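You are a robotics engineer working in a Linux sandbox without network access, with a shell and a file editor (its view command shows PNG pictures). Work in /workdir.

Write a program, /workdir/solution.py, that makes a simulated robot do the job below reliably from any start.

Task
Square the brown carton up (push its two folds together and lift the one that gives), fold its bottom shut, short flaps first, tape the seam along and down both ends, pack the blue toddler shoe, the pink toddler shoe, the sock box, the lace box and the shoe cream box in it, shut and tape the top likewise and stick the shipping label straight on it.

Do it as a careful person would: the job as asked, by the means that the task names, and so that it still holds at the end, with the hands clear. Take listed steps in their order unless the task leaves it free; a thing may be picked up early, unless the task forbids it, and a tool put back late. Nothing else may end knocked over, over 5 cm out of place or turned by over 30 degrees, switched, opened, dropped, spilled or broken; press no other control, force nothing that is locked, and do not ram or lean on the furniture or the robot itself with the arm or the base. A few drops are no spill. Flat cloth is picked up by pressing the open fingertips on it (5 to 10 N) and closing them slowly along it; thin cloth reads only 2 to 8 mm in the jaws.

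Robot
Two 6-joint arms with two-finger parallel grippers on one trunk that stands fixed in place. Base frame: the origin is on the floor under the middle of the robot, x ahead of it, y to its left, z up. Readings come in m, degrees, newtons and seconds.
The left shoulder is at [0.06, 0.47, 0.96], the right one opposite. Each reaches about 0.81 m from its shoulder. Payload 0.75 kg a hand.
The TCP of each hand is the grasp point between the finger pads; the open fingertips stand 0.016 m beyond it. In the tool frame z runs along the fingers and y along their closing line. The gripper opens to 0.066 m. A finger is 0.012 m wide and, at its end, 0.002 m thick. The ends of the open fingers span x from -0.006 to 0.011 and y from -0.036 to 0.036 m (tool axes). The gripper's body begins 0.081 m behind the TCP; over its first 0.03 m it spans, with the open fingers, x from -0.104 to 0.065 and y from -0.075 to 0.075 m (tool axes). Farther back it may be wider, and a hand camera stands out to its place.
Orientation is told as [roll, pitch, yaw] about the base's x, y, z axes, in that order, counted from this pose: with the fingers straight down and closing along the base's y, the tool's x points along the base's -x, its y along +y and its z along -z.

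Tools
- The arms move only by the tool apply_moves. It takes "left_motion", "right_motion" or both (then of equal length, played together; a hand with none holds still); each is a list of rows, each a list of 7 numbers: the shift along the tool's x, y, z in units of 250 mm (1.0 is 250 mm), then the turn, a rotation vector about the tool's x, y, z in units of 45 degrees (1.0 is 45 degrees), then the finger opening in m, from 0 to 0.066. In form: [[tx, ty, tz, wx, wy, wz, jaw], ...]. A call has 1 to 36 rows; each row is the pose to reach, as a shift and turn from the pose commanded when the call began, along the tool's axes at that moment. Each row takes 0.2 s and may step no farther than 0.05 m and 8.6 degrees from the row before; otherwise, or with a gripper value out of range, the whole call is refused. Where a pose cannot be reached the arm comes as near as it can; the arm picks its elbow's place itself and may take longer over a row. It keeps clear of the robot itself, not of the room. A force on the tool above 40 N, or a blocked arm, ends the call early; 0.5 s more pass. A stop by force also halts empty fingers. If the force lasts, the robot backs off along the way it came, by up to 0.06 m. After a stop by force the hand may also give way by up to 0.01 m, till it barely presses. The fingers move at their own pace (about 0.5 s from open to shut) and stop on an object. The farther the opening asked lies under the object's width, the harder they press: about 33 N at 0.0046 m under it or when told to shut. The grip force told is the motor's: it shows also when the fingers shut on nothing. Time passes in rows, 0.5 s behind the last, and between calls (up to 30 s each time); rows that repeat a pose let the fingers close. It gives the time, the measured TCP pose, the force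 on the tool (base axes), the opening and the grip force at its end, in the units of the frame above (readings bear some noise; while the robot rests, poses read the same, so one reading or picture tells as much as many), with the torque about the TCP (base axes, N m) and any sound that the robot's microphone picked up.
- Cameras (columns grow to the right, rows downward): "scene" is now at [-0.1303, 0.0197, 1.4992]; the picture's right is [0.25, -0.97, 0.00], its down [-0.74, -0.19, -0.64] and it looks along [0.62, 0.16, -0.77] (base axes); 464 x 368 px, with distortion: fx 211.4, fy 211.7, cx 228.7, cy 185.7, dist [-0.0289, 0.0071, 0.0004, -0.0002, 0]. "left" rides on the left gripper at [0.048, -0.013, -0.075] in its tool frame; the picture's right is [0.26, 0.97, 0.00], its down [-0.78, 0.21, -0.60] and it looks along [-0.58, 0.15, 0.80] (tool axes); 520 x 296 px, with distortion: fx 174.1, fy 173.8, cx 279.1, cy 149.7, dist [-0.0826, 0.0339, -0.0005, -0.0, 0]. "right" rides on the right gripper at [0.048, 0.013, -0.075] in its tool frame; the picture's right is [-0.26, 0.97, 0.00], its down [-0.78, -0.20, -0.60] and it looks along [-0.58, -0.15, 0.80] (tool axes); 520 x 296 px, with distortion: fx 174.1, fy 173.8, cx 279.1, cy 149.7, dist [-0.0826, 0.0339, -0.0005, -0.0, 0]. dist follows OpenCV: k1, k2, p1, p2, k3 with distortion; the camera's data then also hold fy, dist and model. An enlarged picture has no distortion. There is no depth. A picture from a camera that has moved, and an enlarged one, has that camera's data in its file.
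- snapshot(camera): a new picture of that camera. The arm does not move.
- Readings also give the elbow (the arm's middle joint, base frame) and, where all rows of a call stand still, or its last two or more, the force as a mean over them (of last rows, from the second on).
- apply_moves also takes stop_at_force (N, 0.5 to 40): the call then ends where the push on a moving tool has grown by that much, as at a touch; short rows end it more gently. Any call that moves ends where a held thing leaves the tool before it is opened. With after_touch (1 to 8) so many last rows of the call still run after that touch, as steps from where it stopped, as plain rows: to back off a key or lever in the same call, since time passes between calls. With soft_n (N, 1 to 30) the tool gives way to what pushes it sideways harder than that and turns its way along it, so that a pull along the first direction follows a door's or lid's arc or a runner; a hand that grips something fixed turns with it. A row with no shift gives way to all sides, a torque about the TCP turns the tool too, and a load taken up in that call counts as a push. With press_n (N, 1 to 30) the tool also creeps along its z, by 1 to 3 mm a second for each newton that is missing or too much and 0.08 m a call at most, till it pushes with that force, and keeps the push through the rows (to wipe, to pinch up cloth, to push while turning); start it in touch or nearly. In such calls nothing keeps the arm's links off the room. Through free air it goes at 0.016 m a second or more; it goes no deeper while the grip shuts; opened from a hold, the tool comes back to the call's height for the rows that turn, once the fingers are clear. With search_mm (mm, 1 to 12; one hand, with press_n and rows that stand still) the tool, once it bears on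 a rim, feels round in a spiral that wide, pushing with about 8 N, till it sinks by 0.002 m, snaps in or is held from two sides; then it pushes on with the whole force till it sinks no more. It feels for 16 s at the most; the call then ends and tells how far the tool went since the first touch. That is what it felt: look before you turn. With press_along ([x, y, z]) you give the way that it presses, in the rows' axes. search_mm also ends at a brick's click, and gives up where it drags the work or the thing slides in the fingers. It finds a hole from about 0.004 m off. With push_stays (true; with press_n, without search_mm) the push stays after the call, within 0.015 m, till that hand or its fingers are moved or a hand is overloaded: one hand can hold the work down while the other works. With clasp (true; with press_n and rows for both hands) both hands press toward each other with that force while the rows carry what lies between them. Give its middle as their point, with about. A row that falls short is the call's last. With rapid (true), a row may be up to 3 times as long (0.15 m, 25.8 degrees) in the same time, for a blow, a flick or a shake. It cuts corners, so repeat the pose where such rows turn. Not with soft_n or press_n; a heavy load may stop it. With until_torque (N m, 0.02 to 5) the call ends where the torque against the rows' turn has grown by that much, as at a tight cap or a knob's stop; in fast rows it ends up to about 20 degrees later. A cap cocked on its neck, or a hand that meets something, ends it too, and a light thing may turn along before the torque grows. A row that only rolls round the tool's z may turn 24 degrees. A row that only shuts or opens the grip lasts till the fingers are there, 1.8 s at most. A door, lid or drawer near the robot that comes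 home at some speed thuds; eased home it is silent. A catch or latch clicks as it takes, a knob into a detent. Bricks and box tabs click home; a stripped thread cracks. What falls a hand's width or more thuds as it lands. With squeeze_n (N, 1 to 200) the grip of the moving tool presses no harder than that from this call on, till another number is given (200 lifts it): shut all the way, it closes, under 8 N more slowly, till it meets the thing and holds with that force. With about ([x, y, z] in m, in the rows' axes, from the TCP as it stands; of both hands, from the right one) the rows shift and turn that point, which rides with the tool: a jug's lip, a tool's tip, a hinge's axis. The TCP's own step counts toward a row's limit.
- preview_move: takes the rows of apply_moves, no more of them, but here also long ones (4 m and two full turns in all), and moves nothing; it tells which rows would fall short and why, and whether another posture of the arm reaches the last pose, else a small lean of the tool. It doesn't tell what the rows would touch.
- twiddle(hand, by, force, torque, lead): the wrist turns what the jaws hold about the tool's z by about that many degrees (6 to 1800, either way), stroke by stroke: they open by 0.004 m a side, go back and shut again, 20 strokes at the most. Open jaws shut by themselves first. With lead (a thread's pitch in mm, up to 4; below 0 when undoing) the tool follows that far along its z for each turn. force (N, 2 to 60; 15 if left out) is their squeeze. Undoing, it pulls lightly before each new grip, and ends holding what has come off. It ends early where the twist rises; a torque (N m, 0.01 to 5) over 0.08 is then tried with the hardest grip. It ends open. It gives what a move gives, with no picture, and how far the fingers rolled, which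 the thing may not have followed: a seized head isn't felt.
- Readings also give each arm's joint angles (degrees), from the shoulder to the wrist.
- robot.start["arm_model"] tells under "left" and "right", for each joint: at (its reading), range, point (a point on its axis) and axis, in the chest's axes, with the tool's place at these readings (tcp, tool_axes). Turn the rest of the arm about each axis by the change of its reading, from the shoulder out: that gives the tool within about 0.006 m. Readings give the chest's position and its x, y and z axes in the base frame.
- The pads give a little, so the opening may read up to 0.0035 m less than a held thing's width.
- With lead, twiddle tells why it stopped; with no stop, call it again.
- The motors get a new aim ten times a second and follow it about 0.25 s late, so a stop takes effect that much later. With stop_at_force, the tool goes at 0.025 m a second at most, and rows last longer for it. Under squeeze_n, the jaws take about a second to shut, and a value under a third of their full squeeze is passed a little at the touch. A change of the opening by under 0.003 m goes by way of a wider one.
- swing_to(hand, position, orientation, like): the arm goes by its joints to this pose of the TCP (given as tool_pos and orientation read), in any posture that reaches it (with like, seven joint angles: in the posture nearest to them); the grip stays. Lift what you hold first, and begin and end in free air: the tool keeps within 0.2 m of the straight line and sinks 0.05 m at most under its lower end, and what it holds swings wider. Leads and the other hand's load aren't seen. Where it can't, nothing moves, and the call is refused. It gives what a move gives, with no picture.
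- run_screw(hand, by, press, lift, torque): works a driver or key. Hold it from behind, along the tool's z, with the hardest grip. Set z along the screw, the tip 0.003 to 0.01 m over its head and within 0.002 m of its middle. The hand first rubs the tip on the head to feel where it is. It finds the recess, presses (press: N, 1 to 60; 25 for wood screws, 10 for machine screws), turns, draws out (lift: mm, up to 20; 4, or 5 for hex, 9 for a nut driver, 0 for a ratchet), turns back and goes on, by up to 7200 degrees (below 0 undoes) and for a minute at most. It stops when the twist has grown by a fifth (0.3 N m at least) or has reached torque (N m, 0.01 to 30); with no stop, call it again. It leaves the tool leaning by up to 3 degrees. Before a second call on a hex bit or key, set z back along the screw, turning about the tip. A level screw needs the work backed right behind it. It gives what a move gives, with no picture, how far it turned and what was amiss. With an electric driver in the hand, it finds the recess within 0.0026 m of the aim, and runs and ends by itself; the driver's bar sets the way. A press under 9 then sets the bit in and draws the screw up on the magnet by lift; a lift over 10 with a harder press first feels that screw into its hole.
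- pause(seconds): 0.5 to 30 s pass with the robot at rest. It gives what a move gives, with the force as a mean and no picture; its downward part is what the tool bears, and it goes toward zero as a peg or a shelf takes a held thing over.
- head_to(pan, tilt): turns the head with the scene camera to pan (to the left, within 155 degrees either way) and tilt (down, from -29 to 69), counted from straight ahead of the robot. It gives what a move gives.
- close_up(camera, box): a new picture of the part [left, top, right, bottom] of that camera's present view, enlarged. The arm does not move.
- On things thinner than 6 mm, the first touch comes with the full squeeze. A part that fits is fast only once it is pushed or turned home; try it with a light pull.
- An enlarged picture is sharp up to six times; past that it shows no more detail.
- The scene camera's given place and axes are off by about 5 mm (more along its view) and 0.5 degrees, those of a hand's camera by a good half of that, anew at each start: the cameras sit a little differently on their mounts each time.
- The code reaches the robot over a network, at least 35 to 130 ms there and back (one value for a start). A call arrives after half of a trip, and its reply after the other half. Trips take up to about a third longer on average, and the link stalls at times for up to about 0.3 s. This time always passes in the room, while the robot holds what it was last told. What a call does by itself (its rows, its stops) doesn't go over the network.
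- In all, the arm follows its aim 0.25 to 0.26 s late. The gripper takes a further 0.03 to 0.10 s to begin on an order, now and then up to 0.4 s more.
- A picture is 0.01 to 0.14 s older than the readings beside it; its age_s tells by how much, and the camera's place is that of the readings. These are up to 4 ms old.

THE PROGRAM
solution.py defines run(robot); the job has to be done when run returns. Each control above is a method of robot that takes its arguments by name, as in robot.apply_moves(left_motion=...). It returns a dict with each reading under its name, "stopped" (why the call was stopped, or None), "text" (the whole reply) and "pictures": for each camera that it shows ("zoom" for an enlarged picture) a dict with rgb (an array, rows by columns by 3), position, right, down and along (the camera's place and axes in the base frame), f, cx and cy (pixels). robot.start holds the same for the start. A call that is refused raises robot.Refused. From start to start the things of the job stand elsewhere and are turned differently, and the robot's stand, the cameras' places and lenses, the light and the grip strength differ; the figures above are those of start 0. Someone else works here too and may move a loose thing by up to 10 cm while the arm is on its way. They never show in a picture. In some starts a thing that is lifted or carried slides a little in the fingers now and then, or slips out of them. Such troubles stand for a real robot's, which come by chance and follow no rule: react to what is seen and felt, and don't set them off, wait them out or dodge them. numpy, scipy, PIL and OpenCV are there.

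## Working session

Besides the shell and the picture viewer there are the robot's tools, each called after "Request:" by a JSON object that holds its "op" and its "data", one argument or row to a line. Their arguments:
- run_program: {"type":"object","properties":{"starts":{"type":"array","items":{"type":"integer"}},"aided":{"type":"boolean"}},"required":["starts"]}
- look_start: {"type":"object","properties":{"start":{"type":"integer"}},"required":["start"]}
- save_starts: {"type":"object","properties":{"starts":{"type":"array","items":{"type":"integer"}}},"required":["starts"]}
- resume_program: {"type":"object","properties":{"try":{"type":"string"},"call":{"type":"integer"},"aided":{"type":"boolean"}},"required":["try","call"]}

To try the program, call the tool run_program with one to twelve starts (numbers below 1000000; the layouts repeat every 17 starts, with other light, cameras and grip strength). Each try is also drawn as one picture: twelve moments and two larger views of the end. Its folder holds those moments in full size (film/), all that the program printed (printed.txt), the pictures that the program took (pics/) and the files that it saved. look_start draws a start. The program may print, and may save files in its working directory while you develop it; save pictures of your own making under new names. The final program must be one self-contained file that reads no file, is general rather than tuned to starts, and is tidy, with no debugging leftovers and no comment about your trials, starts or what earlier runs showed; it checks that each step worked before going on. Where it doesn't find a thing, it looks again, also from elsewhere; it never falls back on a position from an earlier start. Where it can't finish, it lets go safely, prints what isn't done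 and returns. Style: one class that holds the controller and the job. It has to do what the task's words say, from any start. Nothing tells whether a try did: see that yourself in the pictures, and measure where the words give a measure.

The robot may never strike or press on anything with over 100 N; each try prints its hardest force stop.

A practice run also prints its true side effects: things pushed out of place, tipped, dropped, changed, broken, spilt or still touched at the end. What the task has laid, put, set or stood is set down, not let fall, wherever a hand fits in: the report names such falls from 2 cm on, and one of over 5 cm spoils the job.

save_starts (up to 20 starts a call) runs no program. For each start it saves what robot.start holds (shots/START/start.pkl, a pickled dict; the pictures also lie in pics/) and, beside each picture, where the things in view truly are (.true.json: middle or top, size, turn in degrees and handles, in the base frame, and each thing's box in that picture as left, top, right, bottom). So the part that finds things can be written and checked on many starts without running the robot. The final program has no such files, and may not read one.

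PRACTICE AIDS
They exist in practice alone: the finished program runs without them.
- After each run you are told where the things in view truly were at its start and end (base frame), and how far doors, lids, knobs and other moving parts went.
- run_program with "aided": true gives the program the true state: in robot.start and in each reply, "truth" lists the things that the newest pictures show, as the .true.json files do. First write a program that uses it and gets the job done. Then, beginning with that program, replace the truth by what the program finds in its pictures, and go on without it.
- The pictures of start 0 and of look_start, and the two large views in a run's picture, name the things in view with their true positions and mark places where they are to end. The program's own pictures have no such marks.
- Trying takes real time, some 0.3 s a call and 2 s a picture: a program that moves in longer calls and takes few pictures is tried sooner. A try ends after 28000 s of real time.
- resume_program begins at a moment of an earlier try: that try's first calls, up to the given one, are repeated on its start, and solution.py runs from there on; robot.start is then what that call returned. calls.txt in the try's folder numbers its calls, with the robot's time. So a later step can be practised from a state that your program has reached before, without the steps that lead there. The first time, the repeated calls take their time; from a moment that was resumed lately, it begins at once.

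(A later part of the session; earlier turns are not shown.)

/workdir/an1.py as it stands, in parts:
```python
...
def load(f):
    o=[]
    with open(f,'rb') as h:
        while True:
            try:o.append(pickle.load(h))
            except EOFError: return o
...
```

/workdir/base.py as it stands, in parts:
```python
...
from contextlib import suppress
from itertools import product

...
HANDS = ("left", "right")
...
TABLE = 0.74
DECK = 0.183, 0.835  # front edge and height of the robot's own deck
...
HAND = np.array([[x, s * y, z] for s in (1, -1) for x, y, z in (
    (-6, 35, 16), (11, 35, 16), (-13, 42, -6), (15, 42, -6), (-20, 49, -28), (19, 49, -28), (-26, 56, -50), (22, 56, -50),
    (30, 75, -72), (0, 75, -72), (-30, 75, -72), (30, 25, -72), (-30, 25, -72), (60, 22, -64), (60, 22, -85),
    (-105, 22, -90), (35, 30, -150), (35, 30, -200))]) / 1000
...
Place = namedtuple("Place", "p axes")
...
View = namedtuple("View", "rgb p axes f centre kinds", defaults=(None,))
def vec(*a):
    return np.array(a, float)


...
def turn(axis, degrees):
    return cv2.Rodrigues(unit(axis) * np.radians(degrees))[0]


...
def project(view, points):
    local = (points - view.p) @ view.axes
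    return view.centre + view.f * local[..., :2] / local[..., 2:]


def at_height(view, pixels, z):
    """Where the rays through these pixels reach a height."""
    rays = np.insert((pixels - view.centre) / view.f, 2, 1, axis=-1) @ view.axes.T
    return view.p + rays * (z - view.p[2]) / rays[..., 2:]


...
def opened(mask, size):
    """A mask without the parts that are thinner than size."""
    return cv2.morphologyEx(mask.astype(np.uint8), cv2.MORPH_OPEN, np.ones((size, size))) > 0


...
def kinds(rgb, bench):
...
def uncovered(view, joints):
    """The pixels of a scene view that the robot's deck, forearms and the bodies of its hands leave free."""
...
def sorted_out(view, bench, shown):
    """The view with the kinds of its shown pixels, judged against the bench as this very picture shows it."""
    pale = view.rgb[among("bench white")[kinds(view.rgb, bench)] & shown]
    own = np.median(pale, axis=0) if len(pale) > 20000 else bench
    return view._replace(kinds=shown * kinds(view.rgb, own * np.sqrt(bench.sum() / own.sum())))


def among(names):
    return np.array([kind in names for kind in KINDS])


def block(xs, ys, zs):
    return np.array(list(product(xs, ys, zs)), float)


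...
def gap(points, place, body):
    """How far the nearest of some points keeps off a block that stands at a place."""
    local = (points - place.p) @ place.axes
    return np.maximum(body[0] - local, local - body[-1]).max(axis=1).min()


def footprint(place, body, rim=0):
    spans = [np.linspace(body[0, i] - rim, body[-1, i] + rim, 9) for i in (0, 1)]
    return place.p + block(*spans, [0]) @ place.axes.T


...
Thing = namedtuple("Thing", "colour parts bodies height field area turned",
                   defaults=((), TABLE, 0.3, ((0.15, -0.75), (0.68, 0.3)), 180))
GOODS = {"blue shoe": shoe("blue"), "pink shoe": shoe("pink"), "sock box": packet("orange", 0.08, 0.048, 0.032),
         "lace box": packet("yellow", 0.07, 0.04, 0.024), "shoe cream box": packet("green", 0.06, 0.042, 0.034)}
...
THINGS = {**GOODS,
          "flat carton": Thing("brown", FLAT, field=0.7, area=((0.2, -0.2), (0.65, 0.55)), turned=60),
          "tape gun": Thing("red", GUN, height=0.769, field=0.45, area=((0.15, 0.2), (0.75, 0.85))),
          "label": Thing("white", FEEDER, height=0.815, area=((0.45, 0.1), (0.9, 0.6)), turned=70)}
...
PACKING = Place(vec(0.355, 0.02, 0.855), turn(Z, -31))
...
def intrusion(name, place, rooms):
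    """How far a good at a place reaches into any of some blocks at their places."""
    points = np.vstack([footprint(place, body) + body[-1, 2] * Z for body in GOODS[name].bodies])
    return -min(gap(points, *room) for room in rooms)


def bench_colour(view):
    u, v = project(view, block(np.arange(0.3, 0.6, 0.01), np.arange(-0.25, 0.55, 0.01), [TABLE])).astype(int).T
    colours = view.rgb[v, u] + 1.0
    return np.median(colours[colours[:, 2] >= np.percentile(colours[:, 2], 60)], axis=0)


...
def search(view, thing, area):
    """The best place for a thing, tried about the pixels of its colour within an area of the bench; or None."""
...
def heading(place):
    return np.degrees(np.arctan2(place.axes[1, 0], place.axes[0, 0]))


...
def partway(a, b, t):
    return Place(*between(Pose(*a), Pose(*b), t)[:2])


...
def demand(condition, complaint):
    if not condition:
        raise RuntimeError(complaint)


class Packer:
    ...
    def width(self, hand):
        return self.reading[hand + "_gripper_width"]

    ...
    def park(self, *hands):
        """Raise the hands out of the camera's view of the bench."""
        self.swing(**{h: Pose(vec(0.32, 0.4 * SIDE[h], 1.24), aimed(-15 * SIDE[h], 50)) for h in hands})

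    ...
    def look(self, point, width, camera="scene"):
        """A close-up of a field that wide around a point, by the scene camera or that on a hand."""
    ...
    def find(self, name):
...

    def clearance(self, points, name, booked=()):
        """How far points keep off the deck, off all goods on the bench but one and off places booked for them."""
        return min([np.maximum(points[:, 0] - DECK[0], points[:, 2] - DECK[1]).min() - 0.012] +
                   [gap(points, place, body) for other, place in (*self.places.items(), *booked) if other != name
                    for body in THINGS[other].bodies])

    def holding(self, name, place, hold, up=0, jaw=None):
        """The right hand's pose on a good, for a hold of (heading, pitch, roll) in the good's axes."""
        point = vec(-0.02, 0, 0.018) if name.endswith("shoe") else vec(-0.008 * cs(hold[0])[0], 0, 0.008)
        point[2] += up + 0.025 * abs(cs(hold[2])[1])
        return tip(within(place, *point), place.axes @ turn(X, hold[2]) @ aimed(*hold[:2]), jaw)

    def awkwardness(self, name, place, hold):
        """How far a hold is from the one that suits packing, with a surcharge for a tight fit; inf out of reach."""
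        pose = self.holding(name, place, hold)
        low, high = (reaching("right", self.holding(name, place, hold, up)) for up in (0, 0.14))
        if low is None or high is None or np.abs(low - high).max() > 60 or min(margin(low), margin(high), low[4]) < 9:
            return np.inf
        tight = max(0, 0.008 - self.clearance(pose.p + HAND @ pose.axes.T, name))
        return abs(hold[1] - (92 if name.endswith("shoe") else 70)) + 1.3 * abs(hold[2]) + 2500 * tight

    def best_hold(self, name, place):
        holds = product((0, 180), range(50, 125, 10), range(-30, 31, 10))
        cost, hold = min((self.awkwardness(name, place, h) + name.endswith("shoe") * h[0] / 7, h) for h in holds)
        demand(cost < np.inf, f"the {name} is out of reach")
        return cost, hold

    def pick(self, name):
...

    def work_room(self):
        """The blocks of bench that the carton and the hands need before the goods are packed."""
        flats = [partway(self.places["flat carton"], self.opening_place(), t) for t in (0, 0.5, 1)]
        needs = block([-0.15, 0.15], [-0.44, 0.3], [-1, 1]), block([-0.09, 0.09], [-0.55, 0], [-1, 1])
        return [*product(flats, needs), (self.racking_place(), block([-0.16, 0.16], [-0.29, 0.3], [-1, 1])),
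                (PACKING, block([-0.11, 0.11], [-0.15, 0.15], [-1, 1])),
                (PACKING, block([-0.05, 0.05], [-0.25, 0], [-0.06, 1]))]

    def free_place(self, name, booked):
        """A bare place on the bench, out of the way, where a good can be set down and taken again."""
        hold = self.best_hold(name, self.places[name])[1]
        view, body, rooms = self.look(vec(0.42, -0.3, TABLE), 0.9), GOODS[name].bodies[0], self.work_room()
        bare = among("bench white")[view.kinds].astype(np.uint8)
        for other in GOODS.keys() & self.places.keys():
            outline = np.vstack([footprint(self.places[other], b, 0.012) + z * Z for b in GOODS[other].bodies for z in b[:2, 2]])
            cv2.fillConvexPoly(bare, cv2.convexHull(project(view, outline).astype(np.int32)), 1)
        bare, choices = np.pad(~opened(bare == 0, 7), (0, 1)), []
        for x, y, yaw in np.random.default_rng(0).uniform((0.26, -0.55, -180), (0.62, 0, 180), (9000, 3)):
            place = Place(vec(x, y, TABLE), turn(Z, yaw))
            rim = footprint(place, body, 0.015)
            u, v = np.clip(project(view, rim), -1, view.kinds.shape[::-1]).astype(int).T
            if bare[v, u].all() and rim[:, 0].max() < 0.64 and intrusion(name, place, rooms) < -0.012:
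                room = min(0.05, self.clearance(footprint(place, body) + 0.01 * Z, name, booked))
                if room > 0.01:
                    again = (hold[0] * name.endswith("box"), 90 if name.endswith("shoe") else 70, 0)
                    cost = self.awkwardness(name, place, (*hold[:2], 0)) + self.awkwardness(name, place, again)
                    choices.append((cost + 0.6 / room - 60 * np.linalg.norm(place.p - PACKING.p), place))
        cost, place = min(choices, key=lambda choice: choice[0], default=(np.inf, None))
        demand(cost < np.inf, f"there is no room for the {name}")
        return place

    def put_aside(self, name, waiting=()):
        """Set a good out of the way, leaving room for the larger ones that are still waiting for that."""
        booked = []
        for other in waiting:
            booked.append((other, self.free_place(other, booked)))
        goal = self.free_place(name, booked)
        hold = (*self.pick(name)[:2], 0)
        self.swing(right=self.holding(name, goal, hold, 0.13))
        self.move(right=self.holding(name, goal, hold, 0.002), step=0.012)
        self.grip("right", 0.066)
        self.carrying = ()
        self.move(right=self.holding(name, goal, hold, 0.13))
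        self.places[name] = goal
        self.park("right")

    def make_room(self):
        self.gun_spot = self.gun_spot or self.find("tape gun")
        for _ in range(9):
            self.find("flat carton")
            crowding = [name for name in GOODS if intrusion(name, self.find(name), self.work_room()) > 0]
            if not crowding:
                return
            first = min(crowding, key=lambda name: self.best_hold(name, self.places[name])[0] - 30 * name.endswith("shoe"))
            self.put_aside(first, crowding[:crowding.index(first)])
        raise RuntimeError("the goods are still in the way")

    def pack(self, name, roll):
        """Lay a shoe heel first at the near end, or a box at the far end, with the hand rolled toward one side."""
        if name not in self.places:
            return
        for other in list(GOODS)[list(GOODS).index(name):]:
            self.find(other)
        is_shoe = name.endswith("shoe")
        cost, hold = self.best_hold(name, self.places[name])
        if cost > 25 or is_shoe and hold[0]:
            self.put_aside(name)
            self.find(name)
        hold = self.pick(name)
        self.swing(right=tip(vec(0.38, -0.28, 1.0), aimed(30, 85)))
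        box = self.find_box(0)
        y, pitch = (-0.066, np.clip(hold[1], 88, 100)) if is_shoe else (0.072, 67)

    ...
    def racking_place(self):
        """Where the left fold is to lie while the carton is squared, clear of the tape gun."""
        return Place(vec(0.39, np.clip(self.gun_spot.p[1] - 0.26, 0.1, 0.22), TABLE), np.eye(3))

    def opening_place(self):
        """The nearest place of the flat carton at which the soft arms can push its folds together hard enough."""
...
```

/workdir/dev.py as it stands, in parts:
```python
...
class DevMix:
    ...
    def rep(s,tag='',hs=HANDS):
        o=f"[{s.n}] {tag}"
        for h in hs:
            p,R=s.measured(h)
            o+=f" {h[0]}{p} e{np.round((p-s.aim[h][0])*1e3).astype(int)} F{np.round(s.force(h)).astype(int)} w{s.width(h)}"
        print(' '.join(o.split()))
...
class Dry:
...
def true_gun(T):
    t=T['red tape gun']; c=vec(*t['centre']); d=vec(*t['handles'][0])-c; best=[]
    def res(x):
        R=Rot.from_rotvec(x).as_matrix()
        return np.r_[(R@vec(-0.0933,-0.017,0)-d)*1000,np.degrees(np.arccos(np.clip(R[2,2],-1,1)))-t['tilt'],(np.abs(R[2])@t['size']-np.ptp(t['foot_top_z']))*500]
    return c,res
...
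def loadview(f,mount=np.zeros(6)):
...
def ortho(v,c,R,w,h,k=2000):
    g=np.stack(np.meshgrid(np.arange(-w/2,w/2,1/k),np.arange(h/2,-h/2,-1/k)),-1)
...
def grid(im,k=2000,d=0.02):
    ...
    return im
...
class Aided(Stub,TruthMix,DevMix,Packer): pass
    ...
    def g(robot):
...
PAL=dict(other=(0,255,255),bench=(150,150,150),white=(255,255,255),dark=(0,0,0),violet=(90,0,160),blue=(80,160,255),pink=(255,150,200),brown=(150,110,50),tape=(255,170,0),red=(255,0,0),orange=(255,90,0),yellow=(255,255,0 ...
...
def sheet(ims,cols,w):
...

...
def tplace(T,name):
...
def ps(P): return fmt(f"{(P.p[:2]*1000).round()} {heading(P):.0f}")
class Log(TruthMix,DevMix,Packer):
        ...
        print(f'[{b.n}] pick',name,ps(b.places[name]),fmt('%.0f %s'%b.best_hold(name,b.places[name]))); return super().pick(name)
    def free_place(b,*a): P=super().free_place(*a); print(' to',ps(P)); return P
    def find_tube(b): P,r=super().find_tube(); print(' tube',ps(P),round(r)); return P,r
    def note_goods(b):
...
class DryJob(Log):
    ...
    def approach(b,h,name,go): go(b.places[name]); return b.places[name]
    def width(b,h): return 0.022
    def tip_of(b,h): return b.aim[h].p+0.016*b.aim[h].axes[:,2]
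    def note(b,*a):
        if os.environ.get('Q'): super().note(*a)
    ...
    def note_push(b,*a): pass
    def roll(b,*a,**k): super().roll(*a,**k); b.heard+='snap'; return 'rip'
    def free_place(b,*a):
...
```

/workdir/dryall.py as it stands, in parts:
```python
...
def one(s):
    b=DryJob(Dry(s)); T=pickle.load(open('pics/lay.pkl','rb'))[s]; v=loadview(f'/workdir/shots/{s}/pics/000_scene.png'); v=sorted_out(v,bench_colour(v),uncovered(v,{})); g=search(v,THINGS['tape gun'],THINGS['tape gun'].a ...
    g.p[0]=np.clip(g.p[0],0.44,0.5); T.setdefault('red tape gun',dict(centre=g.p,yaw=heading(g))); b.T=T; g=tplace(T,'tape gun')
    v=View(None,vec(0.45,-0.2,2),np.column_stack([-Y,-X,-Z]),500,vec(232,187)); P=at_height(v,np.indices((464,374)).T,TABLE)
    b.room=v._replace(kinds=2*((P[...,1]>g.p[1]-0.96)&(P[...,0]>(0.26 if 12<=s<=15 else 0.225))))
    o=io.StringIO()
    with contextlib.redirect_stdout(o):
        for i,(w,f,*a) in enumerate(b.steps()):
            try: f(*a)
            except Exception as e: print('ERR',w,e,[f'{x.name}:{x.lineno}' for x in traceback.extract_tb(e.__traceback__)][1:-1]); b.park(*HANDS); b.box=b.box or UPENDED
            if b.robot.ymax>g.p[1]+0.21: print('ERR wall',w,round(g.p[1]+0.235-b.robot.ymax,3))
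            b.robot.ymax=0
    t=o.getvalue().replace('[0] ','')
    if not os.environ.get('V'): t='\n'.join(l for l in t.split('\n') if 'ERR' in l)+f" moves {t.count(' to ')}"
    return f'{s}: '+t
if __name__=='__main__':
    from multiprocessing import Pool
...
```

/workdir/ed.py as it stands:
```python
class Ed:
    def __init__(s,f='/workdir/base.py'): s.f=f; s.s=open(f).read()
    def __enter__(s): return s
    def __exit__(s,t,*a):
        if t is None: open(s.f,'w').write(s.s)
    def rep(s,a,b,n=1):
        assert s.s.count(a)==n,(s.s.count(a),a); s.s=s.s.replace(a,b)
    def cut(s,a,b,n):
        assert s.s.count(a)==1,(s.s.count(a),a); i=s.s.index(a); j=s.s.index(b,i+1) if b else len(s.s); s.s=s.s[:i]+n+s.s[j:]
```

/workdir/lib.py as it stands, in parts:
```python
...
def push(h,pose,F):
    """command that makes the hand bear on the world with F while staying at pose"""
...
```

```bash
cd /workdir && export OMP_NUM_THREADS=1 && python - <<'E'
from ed import Ed
with Ed('dev.py') as e:
    e.rep("""    def width(b,h): return 0.022
""","""    def width(b,h): return 0.022
    def measured(b,h): return b.aim[h][:2] if hasattr(b,'aim') and b.aim[h].push.any() else super().measured(h)
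""")
E
cat > room.py <<'E'
from dev import *
import base, io, contextlib
cv2.setNumThreads(1)
def mk(s):
    b=DryJob(Dry(s)); T=pickle.load(open('pics/lay.pkl','rb'))[s]; v=loadview(f'/workdir/shots/{s}/pics/000_scene.png'); v=sorted_out(v,bench_colour(v),uncovered(v,{})); g=search(v,THINGS['tape gun'],THINGS['tape gun'].area)
    g.p[0]=np.clip(g.p[0],0.44,0.5); T.setdefault('red tape gun',dict(centre=g.p,yaw=heading(g))); b.T=T; g=tplace(T,'tape gun')
    v=View(None,vec(0.45,-0.2,2),np.column_stack([-Y,-X,-Z]),500,vec(232,187)); P=at_height(v,np.indices((464,374)).T,TABLE)
    b.edge=g.p[1]-0.96
    b.room=v._replace(kinds=2*((P[...,1]>g.p[1]-0.96)&(P[...,0]>(0.26 if 12<=s<=15 else 0.225))))
    return b
def one(s):
    b=mk(s); b.park(*HANDS); o=io.StringIO(); err=''
    with contextlib.redirect_stdout(o):
        try: b.make_room()
        except Exception as e: err=str(e)
    im=np.full((330,420,3),255,np.uint8); px=lambda P:np.c_[(0.15-P[:,1])*500,(0.78-P[:,0])*500].astype(np.int32)
    def poly(pl,body,c,t=1): cv2.polylines(im,[cv2.convexHull(px(footprint(pl,body)))],True,c,t)
    for r in b.work_room(): poly(*r,(200,160,100))
    cv2.line(im,*px(vec([0,b.edge],[1,b.edge])),(0,0,0))
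    for n in GOODS:
        poly(tplace(b.T,n),GOODS[n].bodies[0],PAL[GOODS[n].colour],1); poly(b.find(n),GOODS[n].bodies[0],PAL[GOODS[n].colour],3)
    cv2.putText(im,f"{s} n{o.getvalue().count('pick')} {err[-20:]}",(5,20),0,0.6,(0,0,0))
    return im
if __name__=='__main__':
    from multiprocessing import Pool
    S=[int(a) for a in sys.argv[1:]] or range(17)
    with Pool(2) as p: sheet(p.map(one,S),min(len(S),4),420)
E
time python room.py
```

```text
real	0m57.344s
user	1m52.227s
sys	0m0.411s
```

View /workdir/pics/a.png

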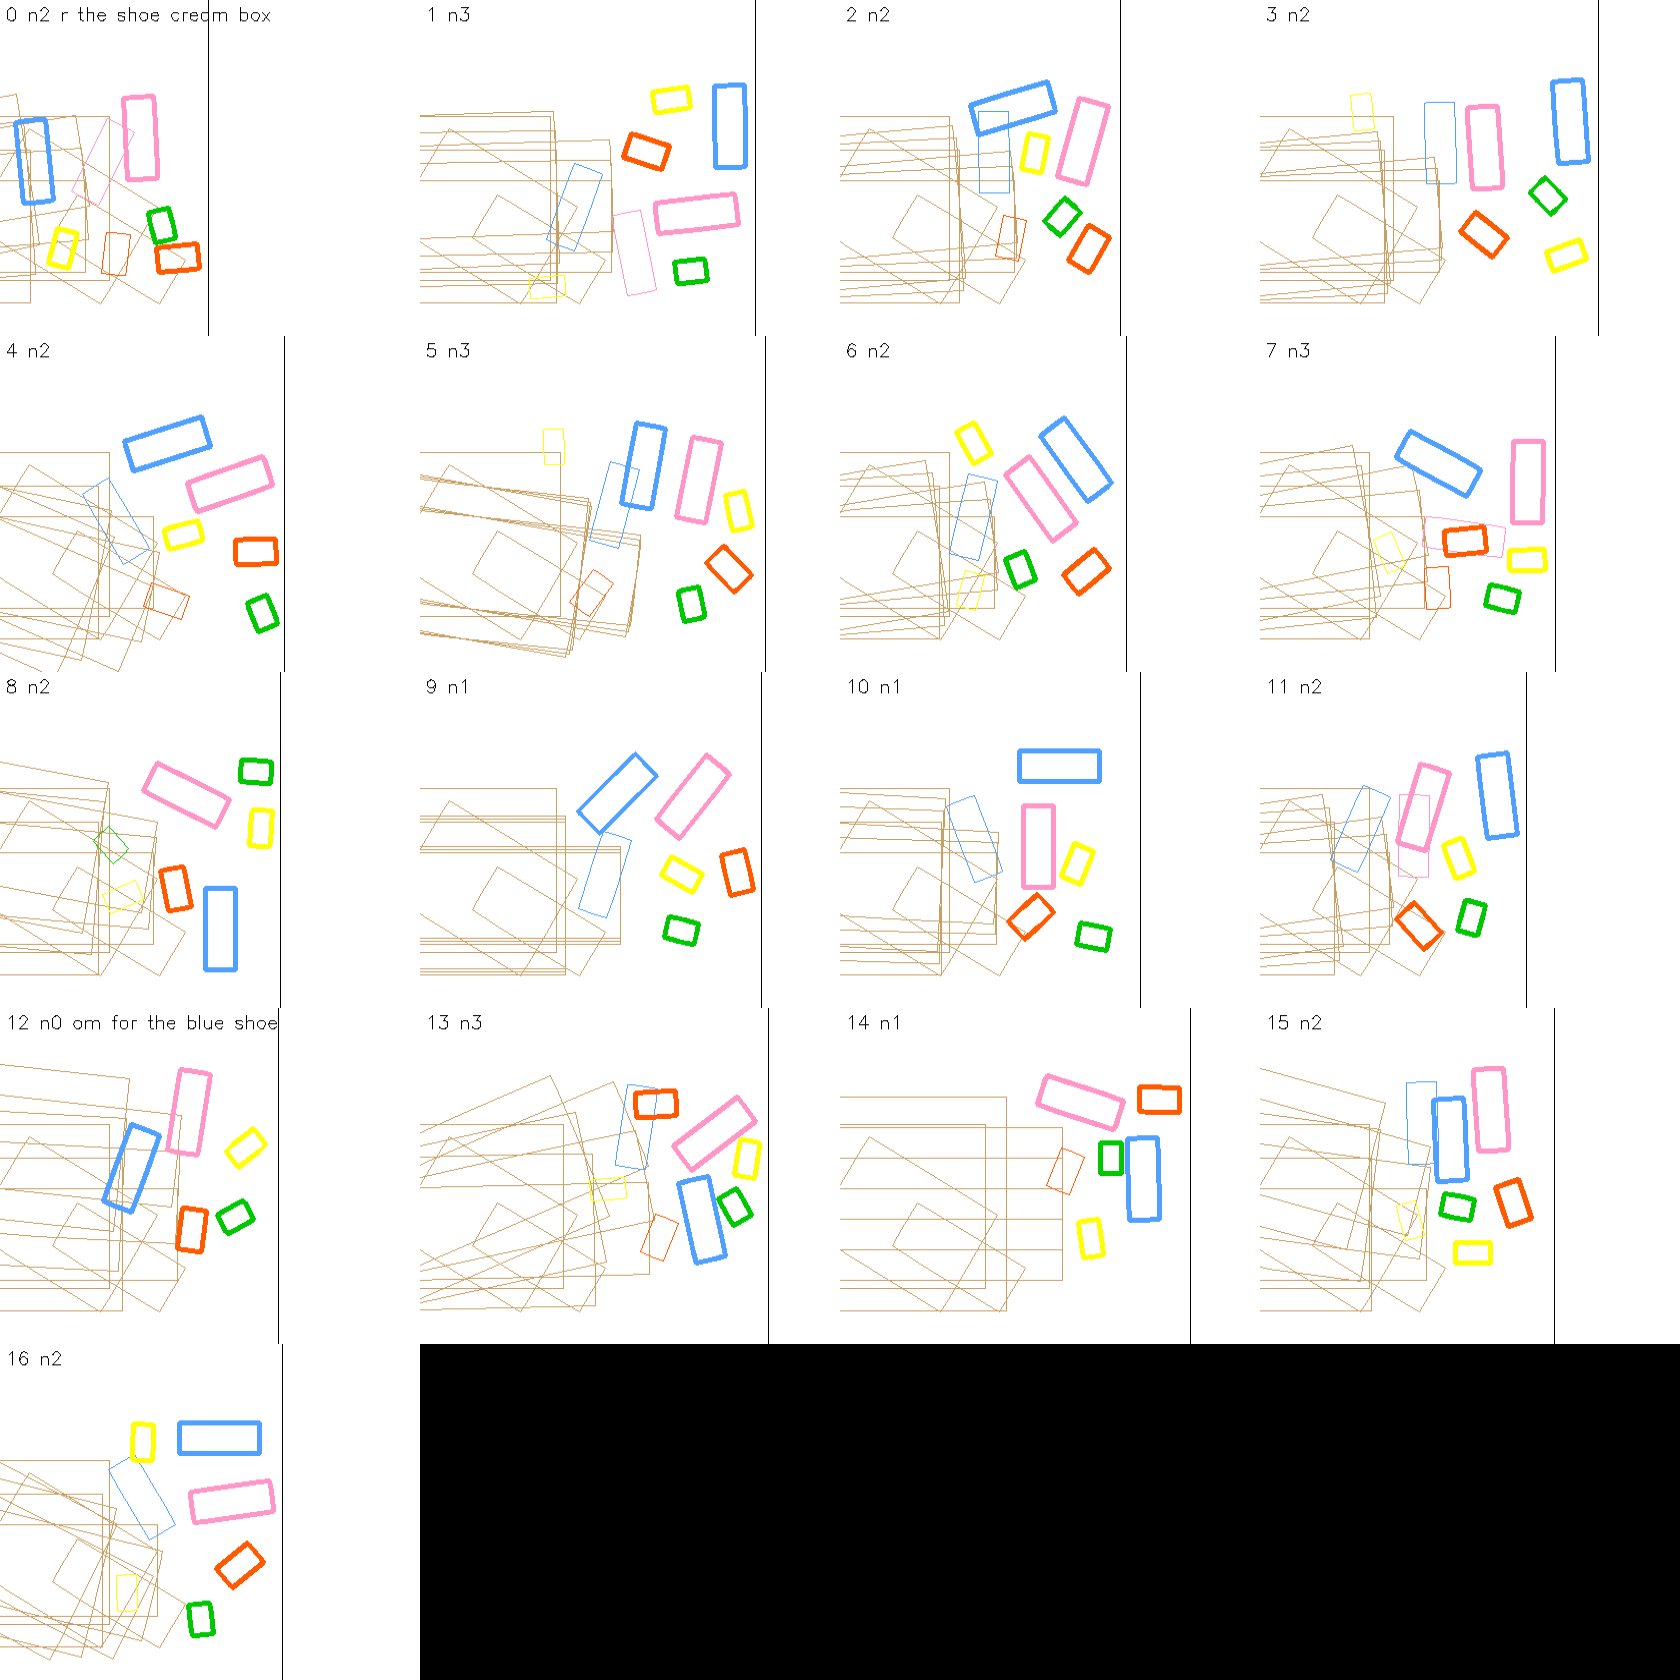

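```bash
cd /workdir && export OMP_NUM_THREADS=1 && python - <<'E'
from dev import *
ims=[]
for s in (0,12,11,13):
    v=loadview(f'/workdir/shots/{s}/pics/000_scene.png')
    im=ortho(v,vec(0.55,0,TABLE),np.column_stack([-Y,X,Z]),1.25,1.0,500)
    ims.append(grid(im,500,0.1))
sheet(ims,2,625)
T=pickle.load(open('pics/lay.pkl','rb'))[0]
for n,t in T.items():
    if 'carton' not in n: print(n,t.get('centre'),t.get('size'),t.get('yaw'))
E
```

```text
blue toddler shoe [0.463, 0.081, 0.781] [0.16, 0.061, 0.083] 6.0
pink toddler shoe [0.462, -0.056, 0.781] [0.16, 0.061, 0.083] 153.0
sock box [0.281, -0.082, 0.756] [0.048, 0.08, 0.032] -96.0
lace box [0.292, 0.024, 0.752] [0.04, 0.07, 0.024] -105.0
shoe cream box [0.337, -0.174, 0.757] [0.042, 0.06, 0.034] -76.0
shipping label [0.694, 0.45, 0.815] [0.076, 0.114, 0.0] -61.0
red tape gun [0.497, 0.693, 0.769] [0.307, 0.125, 0.058] 29.0
```

View /workdir/pics/a.png

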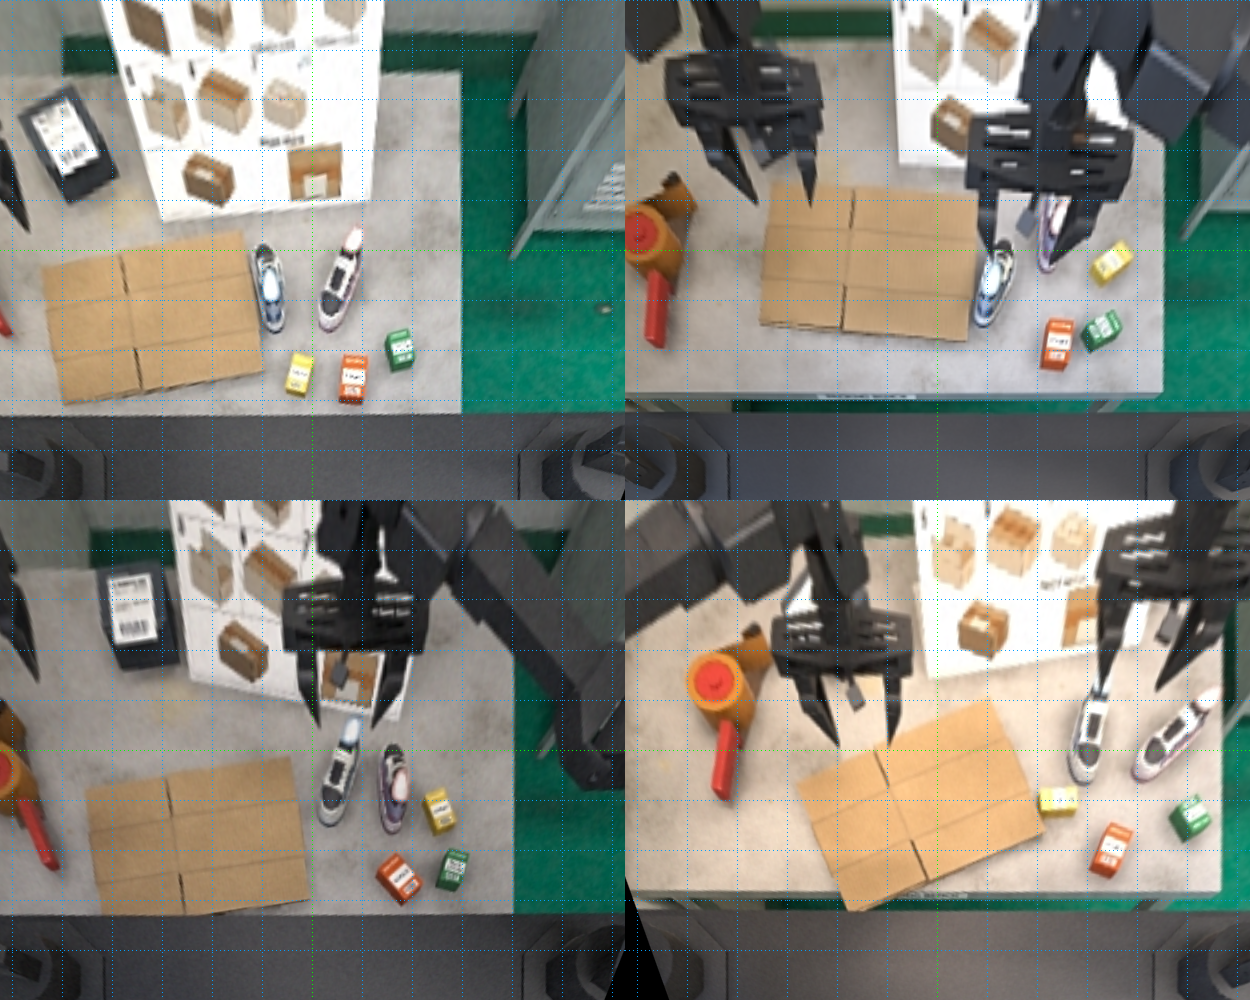

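```bash
cd /workdir && export OMP_NUM_THREADS=1 && cp base.py base_ctx12.py && python - <<'E'
from ed import Ed
with Ed() as e:
    e.rep("from itertools import product","from itertools import permutations, product")
    e.rep("return np.maximum(body[0] - local, local - body[-1]).max(axis=1).min()","return np.maximum(body[0] - local, local - body[-1]).max(axis=-1).min(axis=-1)")
    e.rep('''          "tape gun": Thing(''','''          "open carton": Thing("brown", [], [block([-0.09, 0.09], [-0.13, 0.13], [-1, 0.085])]),
          "tape gun": Thing(''')
    e.rep('''def bench_colour(view):''','''def clearance(points, name, places):
    """How far points keep off the deck and off all things at these places but one."""
    deck = np.maximum(points[..., 0] - DECK[0], points[..., 2] - DECK[1]).min(axis=-1) - 0.012
    return np.min([deck] + [gap(points, places[other], body) for other in places.keys() - {name}
                            for body in THINGS[other].bodies], axis=0)


def bench_colour(view):''')
    e.cut("    def clearance(self, points","    def holding(","")
    e.rep("def awkwardness(self, name, place, hold):","def awkwardness(self, name, place, hold, others):")
    e.rep("self.clearance(pose.p + HAND @ pose.axes.T, name))","clearance(pose.p + HAND @ pose.axes.T, name, others))")
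    e.rep("self.awkwardness(name, place, h) +","self.awkwardness(name, place, h, self.places) +")
    e.cut("    def work_room(self):","        hold = (*self.pick(name)[:2], 0)",'''    def work_room(self):
        """The blocks of bench that the carton and the hands still need before the goods are packed."""
        rooms = [(PACKING, block([-0.11, 0.11], [-0.15, 0.15], [-1, 1]))]
        if self.box:
            return rooms
        flats = [partway(self.places["flat carton"], self.opening_place(), t) for t in (0, 0.5, 1)]
        needs = block([-0.15, 0.15], [-0.44, 0.3], [-1, 1]), block([-0.09, 0.09], [-0.55, 0], [-1, 1])
        return [*rooms, *product(flats, needs), (self.racking_place(), block([-0.16, 0.16], [-0.29, 0.3], [-1, 1])),
                (PACKING, block([-0.05, 0.05], [-0.25, 0], [-0.06, 1]))]

    def spots(self, name):
        """Bare places out of the way where a good can be set down and taken again, each with its cost and footprint."""
        hold = self.best_hold(name, self.places[name])[1]
        again = (0, 90, 0) if name.endswith("shoe") else (hold[0], 70, 0)
        view, body, rooms = self.look(vec(0.42, -0.3, TABLE), 0.9), GOODS[name].bodies[0], self.work_room()
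        bare = among("bench white")[view.kinds].astype(np.uint8)
        for other in GOODS.keys() & self.places.keys():
            outline = np.vstack([footprint(self.places[other], b, 0.012) + z * Z for b in GOODS[other].bodies for z in b[:2, 2]])
            cv2.fillConvexPoly(bare, cv2.convexHull(project(view, outline).astype(np.int32)), 1)
        bare, spots = np.pad(~opened(bare == 0, 7), (0, 1)), []
        for x, y, yaw in np.random.default_rng(0).uniform((0.26, -0.55, -180), (0.62, 0, 180), (9000, 3)):
            place = Place(vec(x, y, TABLE), turn(Z, yaw))
            rim = footprint(place, body, 0.015)
            u, v = np.clip(project(view, rim), -1, view.kinds.shape[::-1]).astype(int).T
            if bare[v, u].all() and rim[:, 0].max() < 0.64 and intrusion(name, place, rooms) < -0.012:
                cost = sum(self.awkwardness(name, place, h, {"open carton": PACKING}) for h in ((*hold[:2], 0), again))
                if cost < np.inf:
                    spots.append((place, cost - 60 * np.linalg.norm(place.p - PACKING.p), footprint(place, body) + 0.01 * Z))
        demand(spots, f"there is no room for the {name}")
        return sorted(spots, key=lambda spot: spot[1])[:400]

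    def plan_room(self, names):
        """Which of these goods to set aside first, and where, so that all of them find room."""
        spots = {name: list(zip(*self.spots(name))) for name in names}
        for spacing, order in product((0.6, 0.1), list(permutations(names))[::1 + len(names) // 5 * 4]):
            plan = dict(self.places)
            for name in order:
                places, costs, footprints = spots[name]
                room = clearance(np.array(footprints), name, plan).clip(0.001, 0.05)
                if room.max() < 0.015:
                    break
                plan[name] = places[np.argmin(costs + np.where(room < 0.015, np.inf, spacing / room))]
            else:
                return order[0], plan[order[0]]
        raise RuntimeError("there is no room for the goods")

    def put_aside(self, *names):
        """Set one of these goods out of the way, an early one if that leaves room for the others."""
        name, goal = self.plan_room(names)
''')
    e.rep('''            first = min(crowding, key=lambda name: self.best_hold(name, self.places[name])[0] - 30 * name.endswith("shoe"))
            self.put_aside(first, crowding[:crowding.index(first)])
''','''            self.put_aside(*sorted(crowding, key=lambda name: self.best_hold(name, self.places[name])[0] - 30 * name.endswith("shoe")))
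''')
    e.rep('''        is_shoe = name.endswith("shoe")
''','''        is_shoe, self.places["open carton"] = name.endswith("shoe"), self.box
''')
with Ed('dev.py') as e:
    e.rep("def free_place(b,*a): P=super().free_place(*a); print(' to',ps(P)); return P","def plan_room(b,*a): n,P=super().plan_room(*a); print(' to',ps(P)); return n,P")
    e.rep("""    def free_place(b,*a):
        b.look=lambda *a:b.room; P=super().free_place(*a); del b.look; return P""","""    def spots(b,*a):
        b.look=lambda *a:b.room; P=super().spots(*a); del b.look; return P""")
E
sed -i 's/g.p\[1\]-0.96/g.p[1]-0.985/g' room.py dryall.py
time python room.py; time python dryall.py | cut -c1-200
```

```text
0: ERR make room on the bench there is no room for the goods ['make_room:902', 'put_aside:885', 'plan_room:264']
ERR shut and tape its bottom the tape has parted ['seal:1376', 'lay_strip:1347', 'press_on:1331']
ERR shut and tape its top the tape has parted ['seal:1376', 'lay_strip:1347', 'press_on:1331'] moves 5
1: ERR shut and tape its bottom the tape has parted ['seal:1376', 'lay_strip:1347', 'press_on:1331']
ERR shut and tape its top the tape has parted ['seal:1376', 'lay_strip:1347', 'press_on:1331'] moves 4
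2: ERR make room on the bench there is no room for the goods ['make_room:902', 'put_aside:885', 'plan_room:264']
ERR shut and tape its bottom the tape has parted ['seal:1376', 'lay_strip:1347', 'press_on:1331']
ERR shut and tape its top the tape has parted ['seal:1376', 'lay_strip:1347', 'press_on:1331'] moves 0
3: ERR shut and tape its bottom the tape has parted ['seal:1376', 'lay_strip:1347', 'press_on:1331']
ERR shut and tape its top the tape has parted ['seal:1376', 'lay_strip:1347', 'press_on:1331'] moves 2
4: ERR shut and tape its bottom the tape has parted ['seal:1376', 'lay_strip:1347', 'press_on:1331']
ERR shut and tape its top the tape has parted ['seal:1376', 'lay_strip:1347', 'press_on:1331'] moves 2
5: ERR shut and tape its bottom the tape has parted ['seal:1376', 'lay_strip:1347', 'press_on:1331']
ERR shut and tape its top the tape has parted ['seal:1376', 'lay_strip:1347', 'press_on:1331'] moves 3
6: ERR shut and tape its bottom the tape has parted ['seal:1376', 'lay_strip:1347', 'press_on:1331']
ERR shut and tape its top the tape has parted ['seal:1376', 'lay_strip:1347', 'press_on:1331'] moves 2
7: ERR shut and tape its bottom the tape has parted ['seal:1376', 'lay_strip:1347', 'press_on:1331']
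ERR shut and tape its top the tape has parted ['seal:1376', 'lay_strip:1347', 'press_on:1331'] moves 3
8: ERR shut and tape its bottom the tape has parted ['seal:1376', 'lay_strip:1347', 'press_on:1331']
ERR shut and tape its top the tape has parted ['seal:1376', 'lay_strip:1347', 'press_on:1331'] moves 2
9: ERR make room on the bench there is no room for the goods ['make_room:902', 'put_aside:885', 'plan_room:264']
ERR shut and tape its bottom the tape has parted ['seal:1376', 'lay_strip:1347', 'press_on:1331']
ERR shut and tape its top the tape has parted ['seal:1376', 'lay_strip:1347', 'press_on:1331'] moves 0
10: ERR shut and tape its bottom the tape has parted ['seal:1376', 'lay_strip:1347', 'press_on:1331']
ERR shut and tape its top the tape has parted ['seal:1376', 'lay_strip:1347', 'press_on:1331'] moves 1
11: ERR shut and tape its bottom the tape has parted ['seal:1376', 'lay_strip:1347', 'press_on:1331']
ERR shut and tape its top the tape has parted ['seal:1376', 'lay_strip:1347', 'press_on:1331'] moves 3
12: ERR make room on the bench there is no room for the goods ['make_room:902', 'put_aside:885', 'plan_room:264']
ERR square the carton up there is no room for the goods ['square_up:1014', 'make_room:902', 'put_aside:885', 'plan_room:264']
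ERR shut and tape its bottom the tape has parted ['seal:1376', 'lay_strip:1347', 'press_on:1331']
ERR shut and tape its top the tape has parted ['seal:1376', 'lay_strip:1347', 'press_on:1331'] moves 0
13: ERR make room on the bench there is no room for the goods ['make_room:902', 'put_aside:885', 'plan_room:264']
ERR shut and tape its bottom the tape has parted ['seal:1376', 'lay_strip:1347', 'press_on:1331']
ERR shut and tape its top the tape has parted ['seal:1376', 'lay_strip:1347', 'press_on:1331'] moves 0
14: ERR shut and tape its bottom the tape has parted ['seal:1376', 'lay_strip:1347', 'press_on:1331']
ERR shut and tape its top the tape has parted ['seal:1376', 'lay_strip:1347', 'press_on:1331'] moves 1
15: ERR shut and tape its bottom the tape has parted ['seal:1376', 'lay_strip:1347', 'press_on:1331']
ERR shut and tape its top the tape has parted ['seal:1376', 'lay_strip:1347', 'press_on:1331'] moves 2
16: ERR shut and tape its bottom the tape has parted ['seal:1376', 'lay_strip:1347', 'press_on:1331']
ERR shut and tape its top the tape has parted ['seal:1376', 'lay_strip:1347', 'press_on:1331'] moves 2
real	1m47.684s
user	3m16.162s
sys	0m0.353s

real	2m30.925s
user	4m52.897s
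sys	0m0.281s
```

View /workdir/pics/a.png

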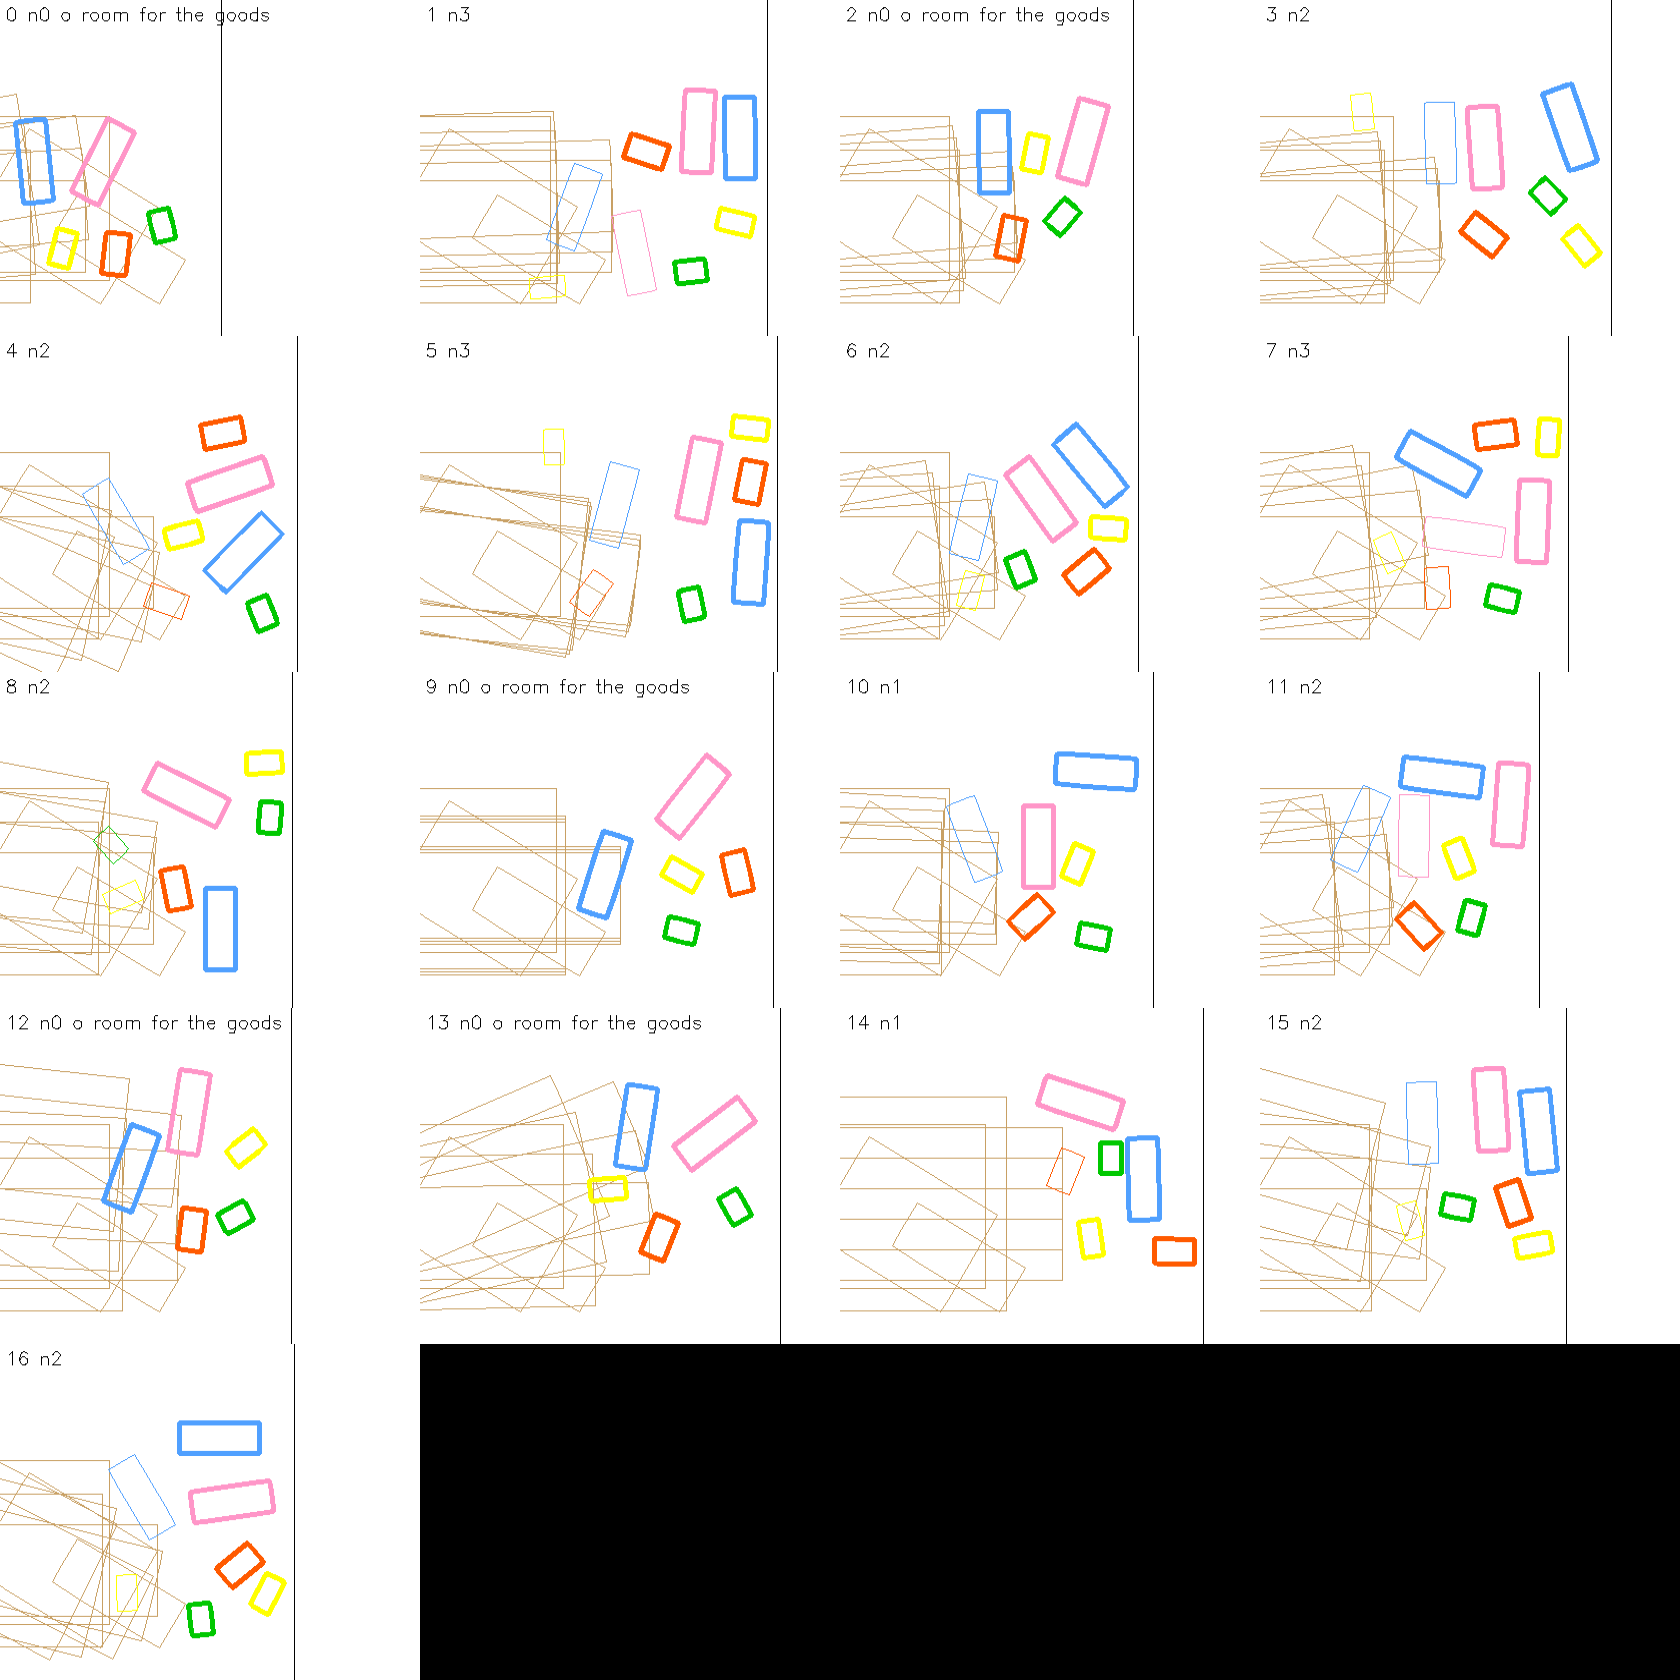

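```bash
cd /workdir && export OMP_NUM_THREADS=1 && python - <<'E'
from ed import Ed
with Ed() as e:
    e.cut("    def spots(self, name):","        hold = (*self.pick(name)[:2], 0)",'''    def spots(self, name, hold, view):
        """Bare places out of the way where a good can be set down and taken again, their costs and their footprints."""
        again = (0, 90, 0) if name.endswith("shoe") else (hold[0], 70, 0)
        body, rooms = GOODS[name].bodies[0], self.work_room()
        bare = among("bench white")[view.kinds].astype(np.uint8)
        for other in GOODS.keys() & self.places.keys():
            outline = np.vstack([footprint(self.places[other], b, 0.012) + z * Z for b in GOODS[other].bodies for z in b[:2, 2]])
            cv2.fillConvexPoly(bare, cv2.convexHull(project(view, outline).astype(np.int32)), 1)
        bare, places, costs = np.pad(~opened(bare == 0, 7), (0, 1)), [self.places[name]], [np.inf]
        for x, y, yaw in np.random.default_rng(0).uniform((0.26, -0.55, -180), (0.62, 0, 180), (int(2e6 * body[0, 0] ** 2), 3)):
            place = Place(vec(x, y, TABLE), turn(Z, yaw))
            rim = footprint(place, body, 0.015)
            u, v = np.clip(project(view, rim), -1, view.kinds.shape[::-1]).astype(int).T
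            if bare[v, u].all() and rim[:, 0].max() < 0.64 and intrusion(name, place, rooms) < -0.012:
                cost = sum(self.awkwardness(name, place, h, {"open carton": PACKING}) for h in ((*hold[:2], 0), again))
                if cost < np.inf:
                    places.append(place)
                    costs.append(cost - 40 * np.linalg.norm(place.p - PACKING.p))
        return places, np.array(costs), np.array([footprint(place, body) + 0.01 * Z for place in places])

    def plan_room(self, names):
        """Which good to set aside first, and where, so that all of these find room; another one may have to give way."""
        view, chance, plans = self.look(vec(0.42, -0.3, TABLE), 0.9), np.random.default_rng(0), []
        holds = {name: self.best_hold(name, self.places[name])[1] for name in GOODS if name in self.places}
        spots = {name: self.spots(name, hold, view) for name, hold in holds.items()}
        for trial in range(40 * len(names)):
            order = chance.permutation([name for name in holds if name in names or chance.random() < 0.25 * (not self.box)])
            plan, total = dict(self.places), 0
            for name in order:
                places, costs, footprints = spots[name]
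                room = clearance(footprints, name, plan)
                costs = costs + np.where(room < 0.012, np.inf, 0.9 / room.clip(0.012, 0.05))
                best = np.argmin(costs + chance.normal(0, trial % 20, len(costs)))
                total += 40 + costs[best] + self.awkwardness(name, plan[name], holds[name], plan)
                plan[name] = places[best]
            plans.append((total, str(order[0]), plan[order[0]]))
        total, name, place = min(plans, key=lambda entry: entry[0])
        demand(total < np.inf, "there is no room for the " + " and the ".join(names))
        return name, place

    def put_aside(self, *names):
        """Make one move toward getting these goods out of the way."""
        name, goal = self.plan_room(names)
''')
    e.rep('''self.put_aside(*sorted(crowding, key=lambda name: self.best_hold(name, self.places[name])[0] - 30 * name.endswith("shoe")))''','self.put_aside(*crowding)')
with Ed('dev.py') as e:
    e.rep("""    def spots(b,*a):
        b.look=lambda *a:b.room; P=super().spots(*a); del b.look; return P""","""    def plan_room(b,*a):
        b.look=lambda *a:b.room; P=super().plan_room(*a); del b.look; return P""")
    e.rep("b.heard+='snap'; return 'rip'","b.heard+='snap'*(a[0][0]==0.17); return 'rip'")
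E
time python room.py 0 2 9 12 13 1 5 11
```

```text
real	3m30.199s
user	6m17.762s
sys	0m23.976s
```

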